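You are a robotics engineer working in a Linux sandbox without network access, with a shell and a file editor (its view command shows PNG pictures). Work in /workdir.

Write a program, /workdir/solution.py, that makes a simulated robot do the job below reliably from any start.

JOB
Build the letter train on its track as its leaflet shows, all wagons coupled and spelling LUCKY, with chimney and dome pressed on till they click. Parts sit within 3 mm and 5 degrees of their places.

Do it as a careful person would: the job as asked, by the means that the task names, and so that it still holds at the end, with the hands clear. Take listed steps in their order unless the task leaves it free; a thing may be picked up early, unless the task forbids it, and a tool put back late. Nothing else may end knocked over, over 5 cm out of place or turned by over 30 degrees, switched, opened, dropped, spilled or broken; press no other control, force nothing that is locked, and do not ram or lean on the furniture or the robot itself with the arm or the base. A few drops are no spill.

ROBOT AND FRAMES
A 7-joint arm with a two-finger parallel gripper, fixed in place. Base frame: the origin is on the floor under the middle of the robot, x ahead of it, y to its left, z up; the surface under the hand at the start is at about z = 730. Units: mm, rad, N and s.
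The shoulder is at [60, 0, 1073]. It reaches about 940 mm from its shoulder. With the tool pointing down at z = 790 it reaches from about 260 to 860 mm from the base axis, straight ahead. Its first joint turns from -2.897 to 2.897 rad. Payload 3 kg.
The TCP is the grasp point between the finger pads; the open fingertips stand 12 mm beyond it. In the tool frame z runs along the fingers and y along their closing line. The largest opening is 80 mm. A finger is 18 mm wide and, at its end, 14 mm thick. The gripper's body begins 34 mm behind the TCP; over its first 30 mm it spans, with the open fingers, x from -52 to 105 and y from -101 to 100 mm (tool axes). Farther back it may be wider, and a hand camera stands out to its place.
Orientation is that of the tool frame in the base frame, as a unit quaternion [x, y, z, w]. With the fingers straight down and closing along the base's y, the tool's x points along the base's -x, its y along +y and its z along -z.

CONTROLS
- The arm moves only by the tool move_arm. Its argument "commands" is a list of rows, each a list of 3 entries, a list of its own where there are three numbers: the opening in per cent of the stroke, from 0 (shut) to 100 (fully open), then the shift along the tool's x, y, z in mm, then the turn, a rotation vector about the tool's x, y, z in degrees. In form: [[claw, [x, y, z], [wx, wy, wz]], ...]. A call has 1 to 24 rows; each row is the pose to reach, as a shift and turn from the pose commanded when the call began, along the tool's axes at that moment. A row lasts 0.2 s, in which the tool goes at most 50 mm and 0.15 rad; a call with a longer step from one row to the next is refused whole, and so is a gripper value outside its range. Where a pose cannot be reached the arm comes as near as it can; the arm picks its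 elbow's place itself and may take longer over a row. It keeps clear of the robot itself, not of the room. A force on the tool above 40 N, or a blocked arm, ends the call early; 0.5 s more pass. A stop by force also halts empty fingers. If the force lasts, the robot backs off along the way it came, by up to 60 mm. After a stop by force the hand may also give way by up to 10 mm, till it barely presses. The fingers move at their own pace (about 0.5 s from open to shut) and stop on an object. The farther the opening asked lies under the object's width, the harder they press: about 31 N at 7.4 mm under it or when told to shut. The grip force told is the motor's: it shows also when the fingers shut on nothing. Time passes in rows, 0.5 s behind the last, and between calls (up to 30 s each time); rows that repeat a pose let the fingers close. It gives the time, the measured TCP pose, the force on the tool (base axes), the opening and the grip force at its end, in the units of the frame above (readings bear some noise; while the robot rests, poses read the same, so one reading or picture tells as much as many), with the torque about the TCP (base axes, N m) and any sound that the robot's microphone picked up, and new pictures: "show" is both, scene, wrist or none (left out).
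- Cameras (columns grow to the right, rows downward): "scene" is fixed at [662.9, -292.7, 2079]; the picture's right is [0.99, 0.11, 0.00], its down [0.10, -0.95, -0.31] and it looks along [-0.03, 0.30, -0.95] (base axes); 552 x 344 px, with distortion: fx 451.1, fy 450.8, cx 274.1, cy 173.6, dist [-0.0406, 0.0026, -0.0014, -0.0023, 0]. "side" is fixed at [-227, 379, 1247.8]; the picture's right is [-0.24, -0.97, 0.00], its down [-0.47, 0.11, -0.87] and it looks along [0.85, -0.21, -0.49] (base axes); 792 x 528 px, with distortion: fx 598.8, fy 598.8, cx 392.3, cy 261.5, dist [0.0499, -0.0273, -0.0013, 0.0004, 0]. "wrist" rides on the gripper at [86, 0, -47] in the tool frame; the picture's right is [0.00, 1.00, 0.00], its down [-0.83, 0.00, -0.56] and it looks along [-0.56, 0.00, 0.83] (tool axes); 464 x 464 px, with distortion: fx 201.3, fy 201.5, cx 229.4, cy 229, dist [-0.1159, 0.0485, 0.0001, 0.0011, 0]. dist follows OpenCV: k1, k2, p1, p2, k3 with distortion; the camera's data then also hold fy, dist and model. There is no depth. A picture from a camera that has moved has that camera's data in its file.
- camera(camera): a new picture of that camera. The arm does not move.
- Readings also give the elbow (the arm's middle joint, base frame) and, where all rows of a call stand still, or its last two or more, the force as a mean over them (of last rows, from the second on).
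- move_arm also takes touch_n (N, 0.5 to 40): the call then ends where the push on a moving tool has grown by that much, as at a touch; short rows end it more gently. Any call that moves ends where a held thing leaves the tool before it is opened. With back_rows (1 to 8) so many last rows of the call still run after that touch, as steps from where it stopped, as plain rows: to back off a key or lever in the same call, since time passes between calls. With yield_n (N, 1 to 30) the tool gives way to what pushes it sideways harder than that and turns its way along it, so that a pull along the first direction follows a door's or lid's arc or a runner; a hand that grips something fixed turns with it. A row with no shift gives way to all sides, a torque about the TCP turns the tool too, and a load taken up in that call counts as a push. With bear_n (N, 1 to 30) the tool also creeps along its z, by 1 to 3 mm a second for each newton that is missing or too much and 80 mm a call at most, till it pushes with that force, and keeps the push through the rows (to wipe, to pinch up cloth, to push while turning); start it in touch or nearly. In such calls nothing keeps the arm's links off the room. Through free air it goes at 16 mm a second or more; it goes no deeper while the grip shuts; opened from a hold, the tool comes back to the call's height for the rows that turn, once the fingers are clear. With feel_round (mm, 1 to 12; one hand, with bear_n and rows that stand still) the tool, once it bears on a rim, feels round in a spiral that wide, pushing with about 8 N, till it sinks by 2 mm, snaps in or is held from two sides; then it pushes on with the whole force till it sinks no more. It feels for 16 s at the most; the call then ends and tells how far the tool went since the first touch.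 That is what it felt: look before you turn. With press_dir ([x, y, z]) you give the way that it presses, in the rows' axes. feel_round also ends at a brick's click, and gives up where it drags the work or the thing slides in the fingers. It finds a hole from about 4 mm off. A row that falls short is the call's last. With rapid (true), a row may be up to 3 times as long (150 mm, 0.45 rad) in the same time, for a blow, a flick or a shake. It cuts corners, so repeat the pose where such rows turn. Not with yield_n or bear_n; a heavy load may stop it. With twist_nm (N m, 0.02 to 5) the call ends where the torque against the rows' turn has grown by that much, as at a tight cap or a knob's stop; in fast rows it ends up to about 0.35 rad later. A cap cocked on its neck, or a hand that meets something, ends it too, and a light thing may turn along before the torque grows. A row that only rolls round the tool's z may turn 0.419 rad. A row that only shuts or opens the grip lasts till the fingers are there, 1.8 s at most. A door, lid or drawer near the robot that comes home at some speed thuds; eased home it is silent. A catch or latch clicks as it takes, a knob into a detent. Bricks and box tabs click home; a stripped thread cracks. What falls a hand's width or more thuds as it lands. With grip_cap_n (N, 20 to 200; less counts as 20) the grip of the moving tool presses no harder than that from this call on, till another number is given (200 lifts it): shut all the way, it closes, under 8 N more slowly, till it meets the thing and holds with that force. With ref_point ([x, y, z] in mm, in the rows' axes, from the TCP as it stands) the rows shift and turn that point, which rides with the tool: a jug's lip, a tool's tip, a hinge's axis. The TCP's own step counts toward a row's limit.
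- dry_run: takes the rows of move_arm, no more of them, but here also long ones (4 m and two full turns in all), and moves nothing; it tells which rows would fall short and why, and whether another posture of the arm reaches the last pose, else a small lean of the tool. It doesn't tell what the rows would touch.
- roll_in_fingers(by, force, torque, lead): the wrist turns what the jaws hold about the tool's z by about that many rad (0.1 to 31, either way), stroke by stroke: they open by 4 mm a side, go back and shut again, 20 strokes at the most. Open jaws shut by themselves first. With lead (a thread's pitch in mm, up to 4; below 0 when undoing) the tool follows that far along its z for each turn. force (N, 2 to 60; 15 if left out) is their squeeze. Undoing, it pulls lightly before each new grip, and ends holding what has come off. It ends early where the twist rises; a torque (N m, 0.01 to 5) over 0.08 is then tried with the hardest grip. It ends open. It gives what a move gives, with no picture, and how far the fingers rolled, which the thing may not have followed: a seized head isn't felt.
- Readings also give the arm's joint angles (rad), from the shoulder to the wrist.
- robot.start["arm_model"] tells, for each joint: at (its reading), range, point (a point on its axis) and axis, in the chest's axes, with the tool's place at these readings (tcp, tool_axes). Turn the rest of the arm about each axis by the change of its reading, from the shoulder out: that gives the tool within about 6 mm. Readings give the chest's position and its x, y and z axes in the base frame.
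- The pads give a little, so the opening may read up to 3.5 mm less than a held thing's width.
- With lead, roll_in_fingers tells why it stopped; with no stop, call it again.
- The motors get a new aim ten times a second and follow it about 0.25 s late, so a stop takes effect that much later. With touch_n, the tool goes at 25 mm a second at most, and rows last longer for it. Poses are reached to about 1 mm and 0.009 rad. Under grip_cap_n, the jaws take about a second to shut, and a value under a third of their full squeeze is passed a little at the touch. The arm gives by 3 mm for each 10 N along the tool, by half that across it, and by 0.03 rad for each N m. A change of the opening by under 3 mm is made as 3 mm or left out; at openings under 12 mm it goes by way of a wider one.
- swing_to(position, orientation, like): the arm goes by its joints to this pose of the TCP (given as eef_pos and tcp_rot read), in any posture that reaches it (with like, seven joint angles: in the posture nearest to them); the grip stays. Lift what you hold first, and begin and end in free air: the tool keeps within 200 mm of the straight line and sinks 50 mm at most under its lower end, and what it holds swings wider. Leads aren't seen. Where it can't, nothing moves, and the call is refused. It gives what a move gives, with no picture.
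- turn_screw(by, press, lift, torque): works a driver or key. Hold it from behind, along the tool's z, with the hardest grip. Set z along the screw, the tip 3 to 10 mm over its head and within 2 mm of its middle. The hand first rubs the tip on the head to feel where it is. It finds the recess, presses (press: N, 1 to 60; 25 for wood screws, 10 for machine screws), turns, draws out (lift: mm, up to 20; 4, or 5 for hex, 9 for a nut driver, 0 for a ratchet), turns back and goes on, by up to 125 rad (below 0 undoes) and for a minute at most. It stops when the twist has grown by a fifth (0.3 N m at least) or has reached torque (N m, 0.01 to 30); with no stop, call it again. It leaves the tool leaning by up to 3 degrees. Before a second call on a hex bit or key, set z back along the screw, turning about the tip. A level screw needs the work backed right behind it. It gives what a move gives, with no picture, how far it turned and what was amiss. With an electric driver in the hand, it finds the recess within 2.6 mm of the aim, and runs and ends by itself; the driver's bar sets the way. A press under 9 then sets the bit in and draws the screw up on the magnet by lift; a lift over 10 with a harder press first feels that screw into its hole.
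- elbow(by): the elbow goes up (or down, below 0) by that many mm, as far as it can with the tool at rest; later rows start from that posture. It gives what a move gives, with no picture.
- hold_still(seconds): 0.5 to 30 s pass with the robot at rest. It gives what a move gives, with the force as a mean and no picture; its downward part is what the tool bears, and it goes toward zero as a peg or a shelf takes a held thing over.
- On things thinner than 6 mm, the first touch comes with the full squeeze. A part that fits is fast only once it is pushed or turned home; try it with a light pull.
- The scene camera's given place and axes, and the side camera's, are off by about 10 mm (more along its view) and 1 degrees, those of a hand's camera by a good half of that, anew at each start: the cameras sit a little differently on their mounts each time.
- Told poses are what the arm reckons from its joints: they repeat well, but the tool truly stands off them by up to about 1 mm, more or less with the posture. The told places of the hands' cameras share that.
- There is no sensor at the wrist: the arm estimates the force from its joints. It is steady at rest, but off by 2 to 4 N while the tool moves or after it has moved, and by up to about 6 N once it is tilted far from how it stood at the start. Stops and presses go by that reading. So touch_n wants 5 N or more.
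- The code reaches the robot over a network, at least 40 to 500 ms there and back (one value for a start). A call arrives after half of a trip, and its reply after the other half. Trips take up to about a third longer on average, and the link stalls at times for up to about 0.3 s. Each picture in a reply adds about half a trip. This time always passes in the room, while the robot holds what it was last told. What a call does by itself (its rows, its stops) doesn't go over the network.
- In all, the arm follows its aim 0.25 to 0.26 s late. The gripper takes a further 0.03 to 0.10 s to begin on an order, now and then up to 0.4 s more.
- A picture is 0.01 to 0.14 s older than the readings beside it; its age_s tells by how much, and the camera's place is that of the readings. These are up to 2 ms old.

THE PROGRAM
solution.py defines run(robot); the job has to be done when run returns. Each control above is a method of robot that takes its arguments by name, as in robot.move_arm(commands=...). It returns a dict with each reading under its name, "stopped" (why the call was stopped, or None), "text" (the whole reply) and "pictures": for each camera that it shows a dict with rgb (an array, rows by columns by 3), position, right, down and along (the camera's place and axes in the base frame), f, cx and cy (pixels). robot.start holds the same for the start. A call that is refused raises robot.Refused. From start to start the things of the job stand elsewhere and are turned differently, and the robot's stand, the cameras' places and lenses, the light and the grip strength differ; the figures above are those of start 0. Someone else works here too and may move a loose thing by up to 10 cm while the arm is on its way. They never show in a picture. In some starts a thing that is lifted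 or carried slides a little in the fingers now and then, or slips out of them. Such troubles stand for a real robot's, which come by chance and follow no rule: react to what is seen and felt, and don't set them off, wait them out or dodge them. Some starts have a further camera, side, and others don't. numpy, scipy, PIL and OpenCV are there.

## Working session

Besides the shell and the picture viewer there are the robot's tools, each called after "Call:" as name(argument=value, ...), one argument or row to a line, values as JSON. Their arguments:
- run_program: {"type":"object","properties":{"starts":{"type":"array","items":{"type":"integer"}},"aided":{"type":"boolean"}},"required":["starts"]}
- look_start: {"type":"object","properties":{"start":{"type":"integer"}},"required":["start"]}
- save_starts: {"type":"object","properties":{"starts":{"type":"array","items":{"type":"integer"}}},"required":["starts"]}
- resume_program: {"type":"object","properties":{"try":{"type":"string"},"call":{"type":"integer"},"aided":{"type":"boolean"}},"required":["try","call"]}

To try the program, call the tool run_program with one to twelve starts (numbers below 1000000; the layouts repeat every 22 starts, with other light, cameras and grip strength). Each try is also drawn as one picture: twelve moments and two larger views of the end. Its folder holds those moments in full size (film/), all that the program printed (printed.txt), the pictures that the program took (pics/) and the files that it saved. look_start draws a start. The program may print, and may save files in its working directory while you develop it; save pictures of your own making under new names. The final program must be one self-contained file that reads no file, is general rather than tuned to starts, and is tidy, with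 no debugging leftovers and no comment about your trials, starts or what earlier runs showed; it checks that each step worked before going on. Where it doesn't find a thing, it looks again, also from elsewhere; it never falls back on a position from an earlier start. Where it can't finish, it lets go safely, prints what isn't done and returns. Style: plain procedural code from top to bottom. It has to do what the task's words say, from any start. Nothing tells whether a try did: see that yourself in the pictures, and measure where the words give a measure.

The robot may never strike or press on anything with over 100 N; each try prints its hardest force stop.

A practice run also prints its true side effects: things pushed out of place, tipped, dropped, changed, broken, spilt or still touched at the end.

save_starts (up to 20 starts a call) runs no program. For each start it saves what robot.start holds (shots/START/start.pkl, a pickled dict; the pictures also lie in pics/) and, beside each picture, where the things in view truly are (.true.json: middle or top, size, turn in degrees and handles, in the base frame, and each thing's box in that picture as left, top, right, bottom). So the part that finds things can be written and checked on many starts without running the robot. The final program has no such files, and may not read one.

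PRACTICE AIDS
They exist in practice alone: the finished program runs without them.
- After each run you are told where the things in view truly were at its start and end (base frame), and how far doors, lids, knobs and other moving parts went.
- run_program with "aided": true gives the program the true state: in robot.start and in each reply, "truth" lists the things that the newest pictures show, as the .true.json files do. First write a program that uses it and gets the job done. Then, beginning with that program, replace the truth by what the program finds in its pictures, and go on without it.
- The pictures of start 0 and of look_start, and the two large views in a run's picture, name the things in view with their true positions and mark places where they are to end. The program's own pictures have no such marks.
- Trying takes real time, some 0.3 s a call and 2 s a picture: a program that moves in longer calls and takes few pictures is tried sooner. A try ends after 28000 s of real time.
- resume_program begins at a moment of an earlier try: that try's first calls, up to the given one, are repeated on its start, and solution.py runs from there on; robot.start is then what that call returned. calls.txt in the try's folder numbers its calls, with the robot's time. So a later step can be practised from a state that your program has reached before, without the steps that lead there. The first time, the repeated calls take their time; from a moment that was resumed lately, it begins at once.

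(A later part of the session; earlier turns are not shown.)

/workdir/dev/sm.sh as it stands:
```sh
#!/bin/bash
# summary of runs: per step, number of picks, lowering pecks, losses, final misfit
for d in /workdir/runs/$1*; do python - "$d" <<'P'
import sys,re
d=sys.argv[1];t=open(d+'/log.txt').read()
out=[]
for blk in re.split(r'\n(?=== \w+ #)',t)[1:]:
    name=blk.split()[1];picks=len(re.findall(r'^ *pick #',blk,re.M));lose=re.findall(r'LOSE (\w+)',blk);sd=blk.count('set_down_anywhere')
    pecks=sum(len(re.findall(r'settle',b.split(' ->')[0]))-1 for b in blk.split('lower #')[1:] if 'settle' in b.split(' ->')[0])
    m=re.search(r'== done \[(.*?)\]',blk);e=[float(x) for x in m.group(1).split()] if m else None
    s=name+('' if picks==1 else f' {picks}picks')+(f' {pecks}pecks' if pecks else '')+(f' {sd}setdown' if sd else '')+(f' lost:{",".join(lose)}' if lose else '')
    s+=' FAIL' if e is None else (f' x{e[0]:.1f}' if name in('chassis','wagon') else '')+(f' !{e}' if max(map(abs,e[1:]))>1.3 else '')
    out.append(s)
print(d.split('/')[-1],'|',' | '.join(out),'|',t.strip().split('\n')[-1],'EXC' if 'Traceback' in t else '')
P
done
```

Call:
run_program(
  starts=[352,353,356,357,359,361,362,363,364,367,372,373],
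)

```text
start 352: the program ran to its end; ended at 1548 s after 670 calls; force stops 0; side effects: none; picture: runs/031_start352/film.png
truly, at the start (base frame, mm): display track middle [670.0, 273.0, 753.0], turned -45.0 degrees; engine chassis middle [236.0, 323.0, 755.0], turned 170.0 degrees; engine boiler middle [357.0, 422.0, 765.0], turned -45.0 degrees; engine cab middle [429.0, 350.0, 768.0], turned -45.0 degrees; cab roof middle [492.0, 286.0, 749.0], turned -45.0 degrees; train wagon middle [535.0, 65.0, 761.0], turned 20.0 degrees; red letter middle [720.0, 27.0, 768.0], turned -42.0 degrees; train wagon middle [603.0, 10.0, 761.0], turned 48.0 degrees; orange letter middle [943.0, -62.0, 761.0], turned 32.0 degrees; train wagon middle [658.0, -40.0, 761.0], turned 48.0 degrees; yellow letter middle [895.0, -2.0, 761.0], turned 4.0 degrees; train wagon middle [714.0, -91.0, 761.0], turned 48.0 degrees; green letter middle [616.0, 122.0, 768.0], turned -42.0 degrees; train wagon middle [767.0, -171.0, 761.0], turned 31.0 degrees; purple letter middle [668.0, 75.0, 768.0], turned -42.0 degrees; engine chimney middle [272.0, 415.0, 756.0], turned 165.0 degrees
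truly, at the end (base frame, mm): display track middle [670.0, 273.0, 753.0], turned -45.0 degrees; engine chassis middle [547.0, 396.0, 762.0], turned -45.0 degrees; engine boiler middle [527.0, 416.0, 794.0], turned -45.0 degrees; engine cab middle [564.0, 379.0, 797.0], turned 135.0 degrees; cab roof middle [564.0, 379.0, 830.0], turned -45.0 degrees; train wagon middle [821.0, 125.0, 762.0], turned -45.0 degrees; red letter middle [611.0, 333.0, 797.0], turned -45.0 degrees; train wagon middle [716.0, 229.0, 762.0], turned -45.0 degrees; orange letter middle [664.0, 280.0, 797.0], turned 136.0 degrees; train wagon middle [769.0, 177.0, 762.0], turned -45.0 degrees; yellow letter middle [717.0, 228.0, 797.0], turned -45.0 degrees; train wagon middle [610.0, 333.0, 762.0], turned -45.0 degrees; green letter middle [770.0, 176.0, 797.0], turned -45.0 degrees; train wagon middle [663.0, 281.0, 762.0], turned -44.0 degrees; purple letter middle [822.0, 124.0, 797.0], turned -45.0 degrees; engine chimney middle [515.0, 428.0, 829.0], turned 121.0 degrees
The train is built.

start 353: the program ran to its end; ended at 1390 s after 642 calls; force stops 0; side effects: none; picture: runs/031_start353/film.png
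truly, at the start (base frame, mm): display track middle [640.0, 464.0, 753.0], turned -44.0 degrees; engine chassis middle [308.0, 418.0, 758.0], turned 90.0 degrees; engine boiler middle [367.0, 560.0, 765.0], turned -45.0 degrees; engine cab middle [439.0, 487.0, 768.0], turned -45.0 degrees; cab roof middle [530.0, 349.0, 744.0], turned -16.0 degrees; train wagon middle [536.0, 221.0, 761.0], turned 93.0 degrees; red letter middle [728.0, 184.0, 768.0], turned -45.0 degrees; train wagon middle [611.0, 172.0, 761.0], turned 45.0 degrees; orange letter middle [855.0, 188.0, 761.0], turned 150.0 degrees; train wagon middle [664.0, 119.0, 761.0], turned 45.0 degrees; yellow letter middle [918.0, 43.0, 761.0], turned -177.0 degrees; train wagon middle [784.0, 123.0, 761.0], turned -131.0 degrees; green letter middle [629.0, 283.0, 768.0], turned -45.0 degrees; train wagon middle [759.0, -73.0, 748.0], turned -93.0 degrees; purple letter middle [679.0, 233.0, 768.0], turned -45.0 degrees; engine chimney middle [276.0, 608.0, 739.0], turned -172.0 degrees
truly, at the end (base frame, mm): display track middle [639.0, 464.0, 753.0], turned -44.0 degrees; engine chassis middle [514.0, 585.0, 762.0], turned -45.0 degrees; engine boiler middle [495.0, 605.0, 794.0], turned -45.0 degrees; engine cab middle [532.0, 568.0, 797.0], turned 135.0 degrees; cab roof middle [532.0, 568.0, 830.0], turned 136.0 degrees; train wagon middle [579.0, 523.0, 762.0], turned -44.0 degrees; red letter middle [580.0, 522.0, 797.0], turned -44.0 degrees; train wagon middle [631.0, 472.0, 762.0], turned -44.0 degrees; orange letter middle [632.0, 471.0, 797.0], turned 136.0 degrees; train wagon middle [685.0, 420.0, 762.0], turned -45.0 degrees; yellow letter middle [686.0, 419.0, 797.0], turned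 -45.0 degrees; train wagon middle [791.0, 317.0, 762.0], turned -44.0 degrees; green letter middle [739.0, 367.0, 797.0], turned -44.0 degrees; train wagon middle [738.0, 368.0, 762.0], turned -44.0 degrees; purple letter middle [792.0, 316.0, 797.0], turned 136.0 degrees; engine chimney middle [483.0, 617.0, 829.0], turned 19.0 degrees
The train is built.

start 356: the program ran to its end; ended at 1515 s after 754 calls; force stops 0; side effects: none; picture: runs/031_start356/film.png
truly, at the start (base frame, mm): display track middle [256.0, 714.0, 753.0], turned 2.0 degrees; engine chassis middle [-9.0, 500.0, 761.0], turned -4.0 degrees; engine boiler middle [-31.0, 597.0, 765.0], turned -4.0 degrees; engine cab middle [70.0, 590.0, 768.0], turned -4.0 degrees; cab roof middle [160.0, 585.0, 749.0], turned -4.0 degrees; train wagon middle [289.0, 493.0, 752.0], turned 10.0 degrees; red letter middle [485.0, 595.0, 768.0], turned 0.0 degrees; train wagon middle [410.0, 504.0, 761.0], turned 90.0 degrees; orange letter middle [567.0, 688.0, 761.0], turned -84.0 degrees; train wagon middle [485.0, 504.0, 761.0], turned 90.0 degrees; yellow letter middle [637.0, 681.0, 761.0], turned 88.0 degrees; train wagon middle [565.0, 441.0, 754.0], turned -84.0 degrees; green letter middle [345.0, 595.0, 768.0], turned 0.0 degrees; train wagon middle [679.0, 504.0, 752.0], turned 95.0 degrees; purple letter middle [415.0, 595.0, 768.0], turned 0.0 degrees; engine chimney middle [185.0, 476.0, 756.0], turned -147.0 degrees
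truly, at the end (base frame, mm): display track middle [256.0, 714.0, 753.0], turned 2.0 degrees; engine chassis middle [81.0, 709.0, 762.0], turned 2.0 degrees; engine boiler middle [53.0, 708.0, 794.0], turned 2.0 degrees; engine cab middle [106.0, 710.0, 797.0], turned 2.0 degrees; cab roof middle [105.0, 710.0, 830.0], turned 2.0 degrees; train wagon middle [392.0, 718.0, 762.0], turned 1.0 degrees; red letter middle [172.0, 713.0, 797.0], turned 3.0 degrees; train wagon middle [171.0, 712.0, 762.0], turned 2.0 degrees; orange letter middle [246.0, 715.0, 797.0], turned 0.0 degrees; train wagon middle [245.0, 715.0, 762.0], turned 1.0 degrees; yellow letter middle [320.0, 717.0, 797.0], turned 2.0 degrees; train wagon middle [319.0, 716.0, 762.0], turned 2.0 degrees; green letter middle [393.0, 718.0, 797.0], turned 1.0 degrees; train wagon middle [466.0, 720.0, 762.0], turned 2.0 degrees; purple letter middle [467.0, 720.0, 797.0], turned -178.0 degrees; engine chimney middle [37.0, 708.0, 829.0], turned 152.0 degrees
The train is built.

start 357: the program ran to its end; ended at 2108 s after 1035 calls; force stops 0; side effects: none; picture: runs/031_start357/film.png
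truly, at the start (base frame, mm): display track middle [262.0, 735.0, 753.0], turned -1.0 degrees; engine chassis middle [-85.0, 471.0, 761.0], turned -135.0 degrees; engine boiler middle [-76.0, 574.0, 765.0], turned 6.0 degrees; engine cab middle [25.0, 585.0, 768.0], turned 6.0 degrees; cab roof middle [115.0, 595.0, 749.0], turned 6.0 degrees; train wagon middle [319.0, 484.0, 761.0], turned -70.0 degrees; red letter middle [485.0, 595.0, 768.0], turned 0.0 degrees; train wagon middle [410.0, 504.0, 761.0], turned 90.0 degrees; orange letter middle [609.0, 682.0, 761.0], turned -153.0 degrees; train wagon middle [485.0, 504.0, 761.0], turned 90.0 degrees; yellow letter middle [555.0, 595.0, 768.0], turned 0.0 degrees; train wagon middle [564.0, 462.0, 761.0], turned -125.0 degrees; green letter middle [345.0, 595.0, 768.0], turned 0.0 degrees; train wagon middle [667.0, 518.0, 761.0], turned -129.0 degrees; purple letter middle [415.0, 595.0, 768.0], turned 0.0 degrees; engine chimney middle [136.0, 437.0, 744.0], turned -40.0 degrees
truly, at the end (base frame, mm): display track middle [261.0, 733.0, 753.0], turned -1.0 degrees; engine chassis middle [87.0, 737.0, 762.0], turned -1.0 degrees; engine boiler middle [58.0, 738.0, 794.0], turned -1.0 degrees; engine cab middle [111.0, 737.0, 797.0], turned -1.0 degrees; cab roof middle [112.0, 737.0, 830.0], turned 178.0 degrees; train wagon middle [398.0, 731.0, 762.0], turned -2.0 degrees; red letter middle [177.0, 735.0, 797.0], turned -1.0 degrees; train wagon middle [176.0, 734.0, 762.0], turned -1.0 degrees; orange letter middle [251.0, 734.0, 797.0], turned -1.0 degrees; train wagon middle [250.0, 733.0, 762.0], turned -1.0 degrees; yellow letter middle [324.0, 732.0, 797.0], turned -1.0 degrees; train wagon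 middle [323.0, 732.0, 762.0], turned -1.0 degrees; green letter middle [399.0, 731.0, 797.0], turned -2.0 degrees; train wagon middle [473.0, 729.0, 762.0], turned -1.0 degrees; purple letter middle [474.0, 729.0, 797.0], turned 179.0 degrees; engine chimney middle [42.0, 738.0, 829.0], turned 130.0 degrees
The train is built.

start 359: the program ran to its end; ended at 1366 s after 665 calls; force stops 0; side effects: none; picture: runs/031_start359/film.png
truly, at the start (base frame, mm): display track middle [225.0, 720.0, 753.0], turned 0.0 degrees; engine chassis middle [-54.0, 451.0, 761.0], turned -108.0 degrees; engine boiler middle [-88.0, 580.0, 765.0], turned 1.0 degrees; engine cab middle [13.0, 582.0, 768.0], turned 1.0 degrees; cab roof middle [208.0, 561.0, 740.0], turned -89.0 degrees; train wagon middle [285.0, 504.0, 761.0], turned 90.0 degrees; red letter middle [435.0, 595.0, 768.0], turned 0.0 degrees; train wagon middle [370.0, 442.0, 752.0], turned 102.0 degrees; orange letter middle [548.0, 430.0, 761.0], turned -153.0 degrees; train wagon middle [460.0, 540.0, 761.0], turned 167.0 degrees; yellow letter middle [552.0, 687.0, 761.0], turned 44.0 degrees; train wagon middle [669.0, 582.0, 744.0], turned -92.0 degrees; green letter middle [295.0, 595.0, 768.0], turned 0.0 degrees; train wagon middle [646.0, 443.0, 747.0], turned 157.0 degrees; purple letter middle [365.0, 595.0, 768.0], turned 0.0 degrees; engine chimney middle [127.0, 644.0, 746.0], turned 98.0 degrees
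truly, at the end (base frame, mm): display track middle [225.0, 720.0, 753.0], turned 0.0 degrees; engine chassis middle [51.0, 720.0, 762.0], turned -1.0 degrees; engine boiler middle [23.0, 721.0, 794.0], turned -1.0 degrees; engine cab middle [75.0, 720.0, 797.0], turned -1.0 degrees; cab roof middle [76.0, 720.0, 830.0], turned 179.0 degrees; train wagon middle [214.0, 720.0, 762.0], turned -1.0 degrees; red letter middle [141.0, 720.0, 797.0], turned 0.0 degrees; train wagon middle [362.0, 720.0, 762.0], turned 0.0 degrees; orange letter middle [215.0, 720.0, 797.0], turned 179.0 degrees; train wagon middle [140.0, 720.0, 762.0], turned 0.0 degrees; yellow letter middle [289.0, 721.0, 797.0], turned 0.0 degrees; train wagon middle [436.0, 721.0, 762.0], turned 0.0 degrees; green letter middle [363.0, 719.0, 797.0], turned 0.0 degrees; train wagon middle [288.0, 720.0, 762.0], turned 0.0 degrees; purple letter middle [437.0, 721.0, 797.0], turned -180.0 degrees; engine chimney middle [6.0, 721.0, 829.0], turned -180.0 degrees
The train is built.

start 361: the program ran to its end; ended at 1588 s after 755 calls; force stops 0; side effects: none; picture: runs/031_start361/film.png
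truly, at the start (base frame, mm): display track middle [688.0, 258.0, 753.0], turned -45.0 degrees; engine chassis middle [432.0, 204.0, 761.0], turned -173.0 degrees; engine boiler middle [395.0, 376.0, 765.0], turned -45.0 degrees; engine cab middle [467.0, 304.0, 768.0], turned -45.0 degrees; cab roof middle [603.0, 195.0, 742.0], turned -68.0 degrees; train wagon middle [590.0, 81.0, 761.0], turned -82.0 degrees; red letter middle [764.0, 7.0, 768.0], turned -45.0 degrees; train wagon middle [646.0, -4.0, 761.0], turned 45.0 degrees; orange letter middle [919.0, 0.0, 738.0], turned -60.0 degrees; train wagon middle [699.0, -58.0, 761.0], turned 45.0 degrees; yellow letter middle [935.0, -151.0, 761.0], turned -92.0 degrees; train wagon middle [732.0, -135.0, 761.0], turned -130.0 degrees; green letter middle [665.0, 106.0, 768.0], turned -45.0 degrees; train wagon middle [889.0, -202.0, 744.0], turned 135.0 degrees; purple letter middle [714.0, 57.0, 768.0], turned -45.0 degrees; engine chimney middle [229.0, 362.0, 739.0], turned -56.0 degrees
truly, at the end (base frame, mm): display track middle [688.0, 258.0, 753.0], turned -45.0 degrees; engine chassis middle [567.0, 380.0, 762.0], turned -45.0 degrees; engine boiler middle [547.0, 400.0, 794.0], turned -45.0 degrees; engine cab middle [584.0, 363.0, 797.0], turned -45.0 degrees; cab roof middle [584.0, 363.0, 830.0], turned 135.0 degrees; train wagon middle [785.0, 161.0, 762.0], turned -45.0 degrees; red letter middle [630.0, 317.0, 797.0], turned -45.0 degrees; train wagon middle [681.0, 266.0, 762.0], turned -45.0 degrees; orange letter middle [682.0, 265.0, 797.0], turned -45.0 degrees; train wagon middle [733.0, 214.0, 762.0], turned -45.0 degrees; yellow letter middle [734.0, 213.0, 797.0], turned -45.0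 degrees; train wagon middle [629.0, 318.0, 762.0], turned -44.0 degrees; green letter middle [786.0, 160.0, 797.0], turned -45.0 degrees; train wagon middle [838.0, 110.0, 762.0], turned -45.0 degrees; purple letter middle [839.0, 109.0, 797.0], turned -45.0 degrees; engine chimney middle [535.0, 412.0, 829.0], turned -87.0 degrees
The train is built.

start 362: the program ran to its end; ended at 1592 s after 752 calls; force stops 0; side effects: none; picture: runs/031_start362/film.png
truly, at the start (base frame, mm): display track middle [652.0, 316.0, 753.0], turned -47.0 degrees; engine chassis middle [207.0, 419.0, 761.0], turned 165.0 degrees; engine boiler middle [299.0, 455.0, 765.0], turned -44.0 degrees; engine cab middle [372.0, 384.0, 768.0], turned -44.0 degrees; cab roof middle [436.0, 321.0, 749.0], turned -44.0 degrees; train wagon middle [490.0, 162.0, 751.0], turned -80.0 degrees; red letter middle [693.0, 78.0, 768.0], turned -45.0 degrees; train wagon middle [548.0, 40.0, 761.0], turned -149.0 degrees; orange letter middle [751.0, -178.0, 761.0], turned -79.0 degrees; train wagon middle [628.0, 13.0, 761.0], turned 45.0 degrees; yellow letter middle [855.0, -95.0, 738.0], turned -106.0 degrees; train wagon middle [727.0, -37.0, 761.0], turned -142.0 degrees; green letter middle [594.0, 177.0, 768.0], turned -45.0 degrees; train wagon middle [871.0, 15.0, 745.0], turned 41.0 degrees; purple letter middle [623.0, 252.0, 749.0], turned -44.0 degrees; engine chimney middle [294.0, 377.0, 756.0], turned 151.0 degrees
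truly, at the end (base frame, mm): display track middle [652.0, 316.0, 753.0], turned -47.0 degrees; engine chassis middle [534.0, 442.0, 762.0], turned -47.0 degrees; engine boiler middle [515.0, 463.0, 794.0], turned -47.0 degrees; engine cab middle [550.0, 424.0, 797.0], turned -47.0 degrees; cab roof middle [550.0, 424.0, 830.0], turned -47.0 degrees; train wagon middle [797.0, 163.0, 762.0], turned -46.0 degrees; red letter middle [596.0, 377.0, 797.0], turned -47.0 degrees; train wagon middle [695.0, 271.0, 762.0], turned -48.0 degrees; orange letter middle [646.0, 324.0, 797.0], turned -47.0 degrees; train wagon middle [645.0, 325.0, 762.0], turned -47.0 degrees; yellow letter middle [696.0, 270.0, 797.0], turned -48.0 degrees; train wagon middle [595.0, 378.0, 762.0], turned -47.0 degrees; green letter middle [746.0, 216.0, 797.0], turned -47.0 degrees; train wagon middle [745.0, 217.0, 762.0], turned -47.0 degrees; purple letter middle [798.0, 162.0, 797.0], turned -46.0 degrees; engine chimney middle [504.0, 475.0, 829.0], turned 92.0 degrees
The train is built.

start 363: the program ran to its end; ended at 2138 s after 1015 calls; force stops 0; side effects: none; picture: runs/031_start363/film.png
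truly, at the start (base frame, mm): display track middle [726.0, 428.0, 753.0], turned -42.0 degrees; engine chassis middle [432.0, 444.0, 761.0], turned 125.0 degrees; engine boiler middle [425.0, 562.0, 765.0], turned -45.0 degrees; engine cab middle [497.0, 490.0, 768.0], turned -45.0 degrees; cab roof middle [579.0, 318.0, 742.0], turned 78.0 degrees; train wagon middle [630.0, 243.0, 761.0], turned 72.0 degrees; red letter middle [799.0, 184.0, 768.0], turned -45.0 degrees; train wagon middle [657.0, 146.0, 761.0], turned -143.0 degrees; orange letter middle [857.0, -74.0, 761.0], turned -130.0 degrees; train wagon middle [734.0, 119.0, 761.0], turned 45.0 degrees; yellow letter middle [849.0, 134.0, 768.0], turned -45.0 degrees; train wagon middle [948.0, 121.0, 751.0], turned -117.0 degrees; green letter middle [700.0, 283.0, 768.0], turned -45.0 degrees; train wagon middle [757.0, 18.0, 753.0], turned 148.0 degrees; purple letter middle [750.0, 233.0, 768.0], turned -45.0 degrees; engine chimney middle [358.0, 389.0, 739.0], turned -129.0 degrees
truly, at the end (base frame, mm): display track middle [723.0, 428.0, 753.0], turned -43.0 degrees; engine chassis middle [596.0, 547.0, 762.0], turned -43.0 degrees; engine boiler middle [576.0, 566.0, 794.0], turned -43.0 degrees; engine cab middle [614.0, 531.0, 797.0], turned 137.0 degrees; cab roof middle [614.0, 531.0, 830.0], turned -43.0 degrees; train wagon middle [714.0, 435.0, 762.0], turned -41.0 degrees; red letter middle [661.0, 486.0, 797.0], turned -44.0 degrees; train wagon middle [770.0, 385.0, 762.0], turned -43.0 degrees; orange letter middle [715.0, 435.0, 797.0], turned -41.0 degrees; train wagon middle [660.0, 486.0, 762.0], turned -44.0 degrees; yellow letter middle [771.0, 384.0, 797.0], turned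 -43.0 degrees; train wagon middle [877.0, 285.0, 762.0], turned -43.0 degrees; green letter middle [825.0, 334.0, 797.0], turned -43.0 degrees; train wagon middle [823.0, 335.0, 762.0], turned -43.0 degrees; purple letter middle [878.0, 285.0, 797.0], turned 137.0 degrees; engine chimney middle [564.0, 578.0, 829.0], turned 13.0 degrees
The train is built.

start 364: the program ran to its end; ended at 1531 s after 675 calls; force stops 0; side effects: none; picture: runs/031_start364/film.png
truly, at the start (base frame, mm): display track middle [582.0, 386.0, 753.0], turned -43.0 degrees; engine chassis middle [211.0, 332.0, 752.0], turned -55.0 degrees; engine boiler middle [289.0, 482.0, 765.0], turned -45.0 degrees; engine cab middle [361.0, 410.0, 768.0], turned -45.0 degrees; cab roof middle [510.0, 306.0, 740.0], turned 154.0 degrees; train wagon middle [439.0, 179.0, 753.0], turned 96.0 degrees; red letter middle [658.0, 113.0, 768.0], turned -45.0 degrees; train wagon middle [540.0, 102.0, 761.0], turned 45.0 degrees; orange letter middle [841.0, -3.0, 761.0], turned -143.0 degrees; train wagon middle [604.0, 11.0, 761.0], turned -172.0 degrees; yellow letter middle [807.0, 78.0, 761.0], turned 79.0 degrees; train wagon middle [796.0, -84.0, 744.0], turned -155.0 degrees; green letter middle [559.0, 212.0, 768.0], turned -45.0 degrees; train wagon middle [699.0, -58.0, 761.0], turned 45.0 degrees; purple letter middle [677.0, 202.0, 748.0], turned -53.0 degrees; engine chimney middle [270.0, 445.0, 756.0], turned 46.0 degrees
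truly, at the end (base frame, mm): display track middle [582.0, 386.0, 753.0], turned -43.0 degrees; engine chassis middle [455.0, 504.0, 762.0], turned -43.0 degrees; engine boiler middle [434.0, 523.0, 794.0], turned -43.0 degrees; engine cab middle [472.0, 487.0, 797.0], turned -43.0 degrees; cab roof middle [472.0, 487.0, 830.0], turned 137.0 degrees; train wagon middle [739.0, 244.0, 762.0], turned -43.0 degrees; red letter middle [521.0, 443.0, 797.0], turned -41.0 degrees; train wagon middle [684.0, 294.0, 762.0], turned -43.0 degrees; orange letter middle [576.0, 393.0, 797.0], turned -43.0 degrees; train wagon middle [575.0, 394.0, 762.0], turned -43.0 degrees; yellow letter middle [631.0, 343.0, 797.0], turned -42.0 degrees; train wagon middle [519.0, 444.0, 762.0], turned -42.0 degrees; green letter middle [685.0, 292.0, 797.0], turned -43.0 degrees; train wagon middle [629.0, 343.0, 762.0], turned -42.0 degrees; purple letter middle [740.0, 243.0, 797.0], turned -42.0 degrees; engine chimney middle [422.0, 534.0, 829.0], turned 154.0 degrees
The train is built.

start 367: the program ran to its end; ended at 1429 s after 658 calls; force stops 0; side effects: none; picture: runs/031_start367/film.png
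truly, at the start (base frame, mm): display track middle [595.0, 351.0, 753.0], turned -48.0 degrees; engine chassis middle [224.0, 370.0, 761.0], turned 38.0 degrees; engine boiler middle [249.0, 480.0, 765.0], turned -45.0 degrees; engine cab middle [320.0, 408.0, 768.0], turned -45.0 degrees; cab roof middle [384.0, 344.0, 749.0], turned -45.0 degrees; train wagon middle [490.0, 178.0, 761.0], turned -42.0 degrees; red letter middle [658.0, 113.0, 768.0], turned -45.0 degrees; train wagon middle [498.0, 65.0, 754.0], turned -126.0 degrees; orange letter middle [825.0, -51.0, 761.0], turned -100.0 degrees; train wagon middle [593.0, 49.0, 761.0], turned 45.0 degrees; yellow letter middle [930.0, 45.0, 761.0], turned -112.0 degrees; train wagon middle [646.0, -4.0, 761.0], turned 45.0 degrees; green letter middle [559.0, 212.0, 768.0], turned -45.0 degrees; train wagon middle [699.0, -58.0, 761.0], turned 45.0 degrees; purple letter middle [608.0, 163.0, 768.0], turned -45.0 degrees; engine chimney middle [168.0, 394.0, 756.0], turned -131.0 degrees
truly, at the end (base frame, mm): display track middle [595.0, 351.0, 753.0], turned -48.0 degrees; engine chassis middle [478.0, 480.0, 762.0], turned -48.0 degrees; engine boiler middle [459.0, 501.0, 794.0], turned -48.0 degrees; engine cab middle [494.0, 462.0, 797.0], turned 132.0 degrees; cab roof middle [494.0, 461.0, 830.0], turned -48.0 degrees; train wagon middle [687.0, 250.0, 762.0], turned -47.0 degrees; red letter middle [539.0, 413.0, 797.0], turned -47.0 degrees; train wagon middle [737.0, 195.0, 762.0], turned -48.0 degrees; orange letter middle [589.0, 359.0, 797.0], turned -48.0 degrees; train wagon middle [588.0, 360.0, 762.0], turned -49.0 degrees; yellow letter middle [639.0, 302.0, 797.0], turned -48.0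 degrees; train wagon middle [538.0, 414.0, 762.0], turned -47.0 degrees; green letter middle [688.0, 249.0, 797.0], turned -47.0 degrees; train wagon middle [638.0, 304.0, 762.0], turned -48.0 degrees; purple letter middle [739.0, 194.0, 797.0], turned -48.0 degrees; engine chimney middle [448.0, 514.0, 829.0], turned 114.0 degrees
The train is built.

start 372: the program ran to its end; ended at 1510 s after 751 calls; force stops 0; side effects: none; picture: runs/031_start372/film.png
truly, at the start (base frame, mm): display track middle [624.0, 337.0, 753.0], turned -46.0 degrees; engine chassis middle [126.0, 405.0, 752.0], turned 140.0 degrees; engine boiler middle [268.0, 482.0, 765.0], turned -42.0 degrees; engine cab middle [344.0, 414.0, 768.0], turned -42.0 degrees; cab roof middle [457.0, 247.0, 740.0], turned 54.0 degrees; train wagon middle [436.0, 116.0, 752.0], turned 155.0 degrees; red letter middle [658.0, 113.0, 768.0], turned -45.0 degrees; train wagon middle [540.0, 102.0, 761.0], turned 45.0 degrees; orange letter middle [711.0, -116.0, 761.0], turned 44.0 degrees; train wagon middle [596.0, 21.0, 761.0], turned -105.0 degrees; yellow letter middle [707.0, 64.0, 768.0], turned -45.0 degrees; train wagon middle [830.0, 58.0, 744.0], turned -92.0 degrees; green letter middle [559.0, 212.0, 768.0], turned -45.0 degrees; train wagon middle [680.0, -53.0, 761.0], turned -161.0 degrees; purple letter middle [650.0, 223.0, 750.0], turned 135.0 degrees; engine chimney middle [293.0, 379.0, 756.0], turned 25.0 degrees
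truly, at the end (base frame, mm): display track middle [624.0, 337.0, 753.0], turned -46.0 degrees; engine chassis middle [504.0, 463.0, 762.0], turned -46.0 degrees; engine boiler middle [484.0, 483.0, 794.0], turned -46.0 degrees; engine cab middle [520.0, 446.0, 797.0], turned 135.0 degrees; cab roof middle [520.0, 446.0, 830.0], turned -45.0 degrees; train wagon middle [719.0, 238.0, 762.0], turned -45.0 degrees; red letter middle [566.0, 397.0, 797.0], turned -46.0 degrees; train wagon middle [617.0, 345.0, 762.0], turned -47.0 degrees; orange letter middle [618.0, 344.0, 797.0], turned 133.0 degrees; train wagon middle [565.0, 398.0, 762.0], turned -46.0 degrees; yellow letter middle [669.0, 291.0, 797.0], turned -46.0 degrees; train wagon middle [771.0, 184.0, 762.0], turned -47.0 degrees; green letter middle [720.0, 237.0, 797.0], turned -45.0 degrees; train wagon middle [668.0, 292.0, 762.0], turned -46.0 degrees; purple letter middle [772.0, 183.0, 797.0], turned 133.0 degrees; engine chimney middle [473.0, 495.0, 829.0], turned 12.0 degrees
The train is built.

start 373: the program ran to its end; ended at 1437 s after 723 calls; force stops 0; side effects: none; picture: runs/031_start373/film.png
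truly, at the start (base frame, mm): display track middle [589.0, 460.0, 753.0], turned -49.0 degrees; engine chassis middle [181.0, 480.0, 755.0], turned -95.0 degrees; engine boiler middle [326.0, 527.0, 765.0], turned -47.0 degrees; engine cab middle [396.0, 452.0, 768.0], turned -47.0 degrees; cab roof middle [481.0, 262.0, 740.0], turned 121.0 degrees; train wagon middle [517.0, 200.0, 761.0], turned 52.0 degrees; red letter middle [693.0, 149.0, 768.0], turned -45.0 degrees; train wagon middle [575.0, 137.0, 761.0], turned 45.0 degrees; orange letter middle [825.0, 144.0, 761.0], turned 4.0 degrees; train wagon middle [599.0, 34.0, 753.0], turned -32.0 degrees; yellow letter middle [742.0, 99.0, 768.0], turned -45.0 degrees; train wagon middle [718.0, -88.0, 753.0], turned -133.0 degrees; green letter middle [655.0, 291.0, 750.0], turned 125.0 degrees; train wagon middle [885.0, 71.0, 744.0], turned 135.0 degrees; purple letter middle [643.0, 198.0, 768.0], turned -45.0 degrees; engine chimney middle [282.0, 422.0, 756.0], turned -169.0 degrees
truly, at the end (base frame, mm): display track middle [589.0, 460.0, 753.0], turned -49.0 degrees; engine chassis middle [474.0, 591.0, 762.0], turned -49.0 degrees; engine boiler middle [456.0, 612.0, 794.0], turned -49.0 degrees; engine cab middle [490.0, 573.0, 797.0], turned -49.0 degrees; cab roof middle [490.0, 573.0, 830.0], turned 131.0 degrees; train wagon middle [581.0, 468.0, 762.0], turned -48.0 degrees; red letter middle [534.0, 524.0, 797.0], turned -48.0 degrees; train wagon middle [533.0, 524.0, 762.0], turned -49.0 degrees; orange letter middle [582.0, 467.0, 797.0], turned -48.0 degrees; train wagon middle [679.0, 358.0, 762.0], turned -48.0 degrees; yellow letter middle [631.0, 413.0, 797.0], turned -49.0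 degrees; train wagon middle [630.0, 414.0, 762.0], turned -49.0 degrees; green letter middle [680.0, 357.0, 797.0], turned -48.0 degrees; train wagon middle [729.0, 302.0, 762.0], turned -48.0 degrees; purple letter middle [730.0, 301.0, 797.0], turned 132.0 degrees; engine chimney middle [445.0, 625.0, 829.0], turned 171.0 degrees
The train is built.
```

```bash
cd /workdir; cp solution.py dev/sol_031.py; dev/sm.sh 031 | cut -c1-330; grep -n -i -E "cab|roof|twins" src/b_models.py | cut -c1-220; grep -n -A3 -E "^== cab" runs/031_start352/log.txt | cut -c1-100;  grep -n -E "refit cab" runs/031_start352/log.txt | cut -c1-60
```

```text
031_start352 | chassis x0.1 | wagon 1pecks x-0.6 | wagon x-0.9 | wagon 2pecks x-0.4 | wagon x-1.5 | wagon x-0.8 | boiler | cab | roof | chimney | dome | L | U | C | K | Y | END t1548 real 2088 cpu 224 rss 365 
031_start353 | chassis x-0.4 | wagon x-1.1 | wagon x-0.7 | wagon x0.1 | wagon x-0.3 | wagon x0.1 | boiler | cab | roof | chimney | dome | L | U | C | K | Y | END t1390 real 1876 cpu 209 rss 361 
031_start356 | chassis x-0.6 | wagon 2picks lost:wagon x-1.2 | wagon x-1.8 | wagon x0.0 | wagon x0.0 | wagon 3picks lost:wagon,wagon x-0.1 | boiler | cab | roof | chimney | dome | L 1pecks | U | C 2picks | K | Y | END t1515 real 2042 cpu 245 rss 365 
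031_start357 | chassis x0.7 | wagon x0.7 | wagon x1.3 | wagon x1.0 | wagon x1.1 | wagon x-0.2 | boiler | cab | roof | chimney 2picks 2pecks | dome | L | U | C | K | Y 2picks | roof 7pecks FAIL | roof 2picks | END t2108 real 2618 cpu 317 rss 361 
031_start359 | chassis x-0.1 | wagon x1.5 | wagon x0.5 | wagon x-1.1 | wagon x-1.3 | wagon 2picks lost:wagon x-0.8 | boiler | cab | roof | chimney | dome | L | U | C | K | Y | END t1366 real 1902 cpu 234 rss 365 
031_start361 | chassis x-0.1 | wagon 2picks lost:wagon x1.0 | wagon x-0.3 | wagon x-0.9 | wagon x-0.5 | wagon 2picks x-0.6 | boiler 1pecks | cab | roof | chimney | dome | L | U 2picks 2pecks | C | K | Y | END t1588 real 2069 cpu 235 rss 367 
031_start362 | chassis x-1.0 | wagon x0.8 | wagon 2picks 1pecks lost:wagon x-0.5 | wagon x0.2 | wagon 1pecks x-2.0 | wagon x0.4 | boiler | cab | roof | chimney | dome | L | U | C 2picks | K 7pecks | Y | END t1592 real 2202 cpu 244 rss 361 
031_start363 | chassis x0.6 | wagon x-0.1 | wagon 1pecks x-0.1 | wagon 2picks 4pecks x0.3 | wagon x0.8 | wagon 4picks 1setdown x0.2 | boiler | cab | roof | chimney 2picks | dome | L | U | C | K | Y 4picks | END t2138 real 2642 cpu 308 rss 361 
031_start364 | chassis x-0.3 | wagon x0.6 | wagon x-0.7 | wagon x-0.5 | wagon x-1.5 | wagon x-1.1 | boiler | cab | roof | chimney | dome 2picks | L | U | C | K | Y | END t1531 real 2010 cpu 216 rss 361 
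031_start367 | chassis x0.2 | wagon x0.4 | wagon x-0.3 | wagon x-0.5 | wagon x0.5 | wagon x-0.6 | boiler | cab | roof | chimney | dome | L | U | C | K | Y | END t1429 real 1949 cpu 243 rss 360 
031_start372 | chassis x-0.0 | wagon x0.2 | wagon x0.1 | wagon 2pecks x0.4 | wagon x-0.3 | wagon x0.6 | boiler | cab | roof | chimney | dome 4picks | L | U | C | K | Y 2picks 1pecks lost:Y | END t1510 real 2060 cpu 255 rss 361 
031_start373 | chassis x-0.4 | wagon x0.3 | wagon x-0.7 | wagon 1pecks x-0.5 | wagon x-0.8 | wagon 2picks x-0.4 | boiler | cab | roof | chimney | dome 2picks | L | U | C | K 2picks | Y | END t1437 real 1992 cpu 244 rss 364 
146:def assemble(paint, solids, spacing=2.0, twins=(0,), flat=False, tenon=None, slots=()):
147:    """A model of several solids. twins are the turns about z that leave it the same.
155:    model.flat, model.twins, model.round = flat, frame(rotation=turn(Z, np.array(twins))), len(twins) > 2
173:def letter(paint, outlines, twins=(0,)):
176:    return assemble(paint, [box(-23, 23, -9, 9, 0, 4.5)] + strokes, twins=twins, tenon=(12, 4, 10))
214:        "cab": assemble("red", [
217:            for side in (-1, 1)], twins=(0, 180), tenon=(7, 10, 10)),
218:        "roof": assemble("black", [loft([[(x, y, z) for y, z in arch] for x in (-20.9, 20.9)])],
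219:                         twins=(0, 180), tenon=(7, 10, 8)),
294:== cab #305 t728 real 1183
295-  examine cab #305
296-    travel True [1.2 0.5] q [ 0.75  0.33  0.    2.32  0.02  0.52 -2.92] now [-0.07  0.48  0.78  
297-    refit cab pic97x3 m514 p0.99 s0.96 e0.97 [ 0.3  -0.02 -0.06] [ 0.  -0.2  0. ]
297:    refit cab pic97x3 m514 p0.99 s0.96 e0.97 [ 0.3  -0.0
301:    refit cab pic98x1 m468 p1.00 s0.91 e0.94 [0.02 0.06 
305:    refit cab pic99x1 m157 p0.59 s0.82 e0.34 [ 0.1  -0.5
309:      refit cab pic100x1 m115 p0.68 s0.39 e0.46 [-0.65  
312:    refit cab pic101x1 m296 p1.00 s0.39 e1.05 [ 0.02  0.
316:      refit cab pic102x1 m287 p1.00 s0.41 e0.98 [ 0.14 -
318:      refit cab pic103x1 m282 p1.00 s0.36 e1.03 [ 0.27 -
329:    refit cab pic106x3 m322 p0.99 s0.43 e0.89 [-0.64  0.
354:    refit cab pic113x1 m221 p1.00 s0.26 e0.92 [-0.17 -0.
366:  refit cab pic116x3 m44 p1.00 s0.03 e0.66 [ 0.38  0.31 
640:  refit cab pic204x8 m80 p0.98 s0.09 e0.62 [ 0.12 -0.58 
```

```bash
cd /workdir && sed -n 205,222p src/b_models.py && python dev/pv.py /workdir/runs/031_start352 95 96 97 98 104 105 -t cab && cp /tmp/v.png /tmp/v1.png; python dev/pv.py /workdir/runs/031_start352 106 110 111 112 -t cab; python - <<'E'
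import cv2,numpy as np,glob
a=cv2.imread('/tmp/v1.png');b=cv2.imread('/tmp/v.png')[:420]
cv2.imwrite('/tmp/v.png',np.vstack([a,b]))
E
```

```text
            patch(rect(-35.3, -4.7, -6.3, 6.3, 27.7), Z, "red"),
            patch(rect(23.7, 38.3, -10.3, 10.3, 27.7), Z, "red")]),
        "wagon": assemble("blue", running_gear(28, (-15, 15)) + [
            lathe((-37, 0, 0), Z, [(14, 7.25), (19, 7.25)]), box(-32, -28, -4.1, 4.1, 14, 19),
            patch(circle((-37, 0, 19), Z, 3.2), Z, "blue"), patch(rect(-12.3, 12.3, -4.3, 4.3, 27.7), Z, "blue")]),
        "boiler": assemble("green", [
            lathe((0, 0, 19.9), X, [(-30, 17), (30, 17)], count=32), box(-27.75, 27.75, -10.65, 10.65, 0, 10),
            box(-27.75, 27.75, -8, 8, 28, 37.5), peg(-18.2, 3.2, 37.5, 46), peg(10.7, 3.2, 37.5, 46),
            lathe((0, 0, 19.9), X, [(-30, 14.5), (-31, 14.5), (-32.6, 8.3)], "pale", 24)], tenon=(15, 6, 10)),
        "cab": assemble("red", [
            box(-17.85, 17.85, -18.85, 18.85, 0, 51.7), patch(rect(-7.3, 7.3, -10.3, 10.3, 51.7), Z, "red")] + [
            patch([(x, side * 18.85, z) for x, z in bar(-11.2, 11.2, 25.5, 44.3)], side * Y, "pale")
            for side in (-1, 1)], twins=(0, 180), tenon=(7, 10, 10)),
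        "roof": assemble("black", [loft([[(x, y, z) for y, z in arch] for x in (-20.9, 20.9)])],
                         twins=(0, 180), tenon=(7, 10, 8)),
        "chimney": assemble("black", [
            lathe((0, 0, 0), Z, [(0, 7.35), (19, 7.35)], count=24),
            lathe((0, 0, 0), Z, [(19, 7.35), (26.7, 10.3), (29, 10.3)], count=24), mouth], 1.5, any_turn),
```

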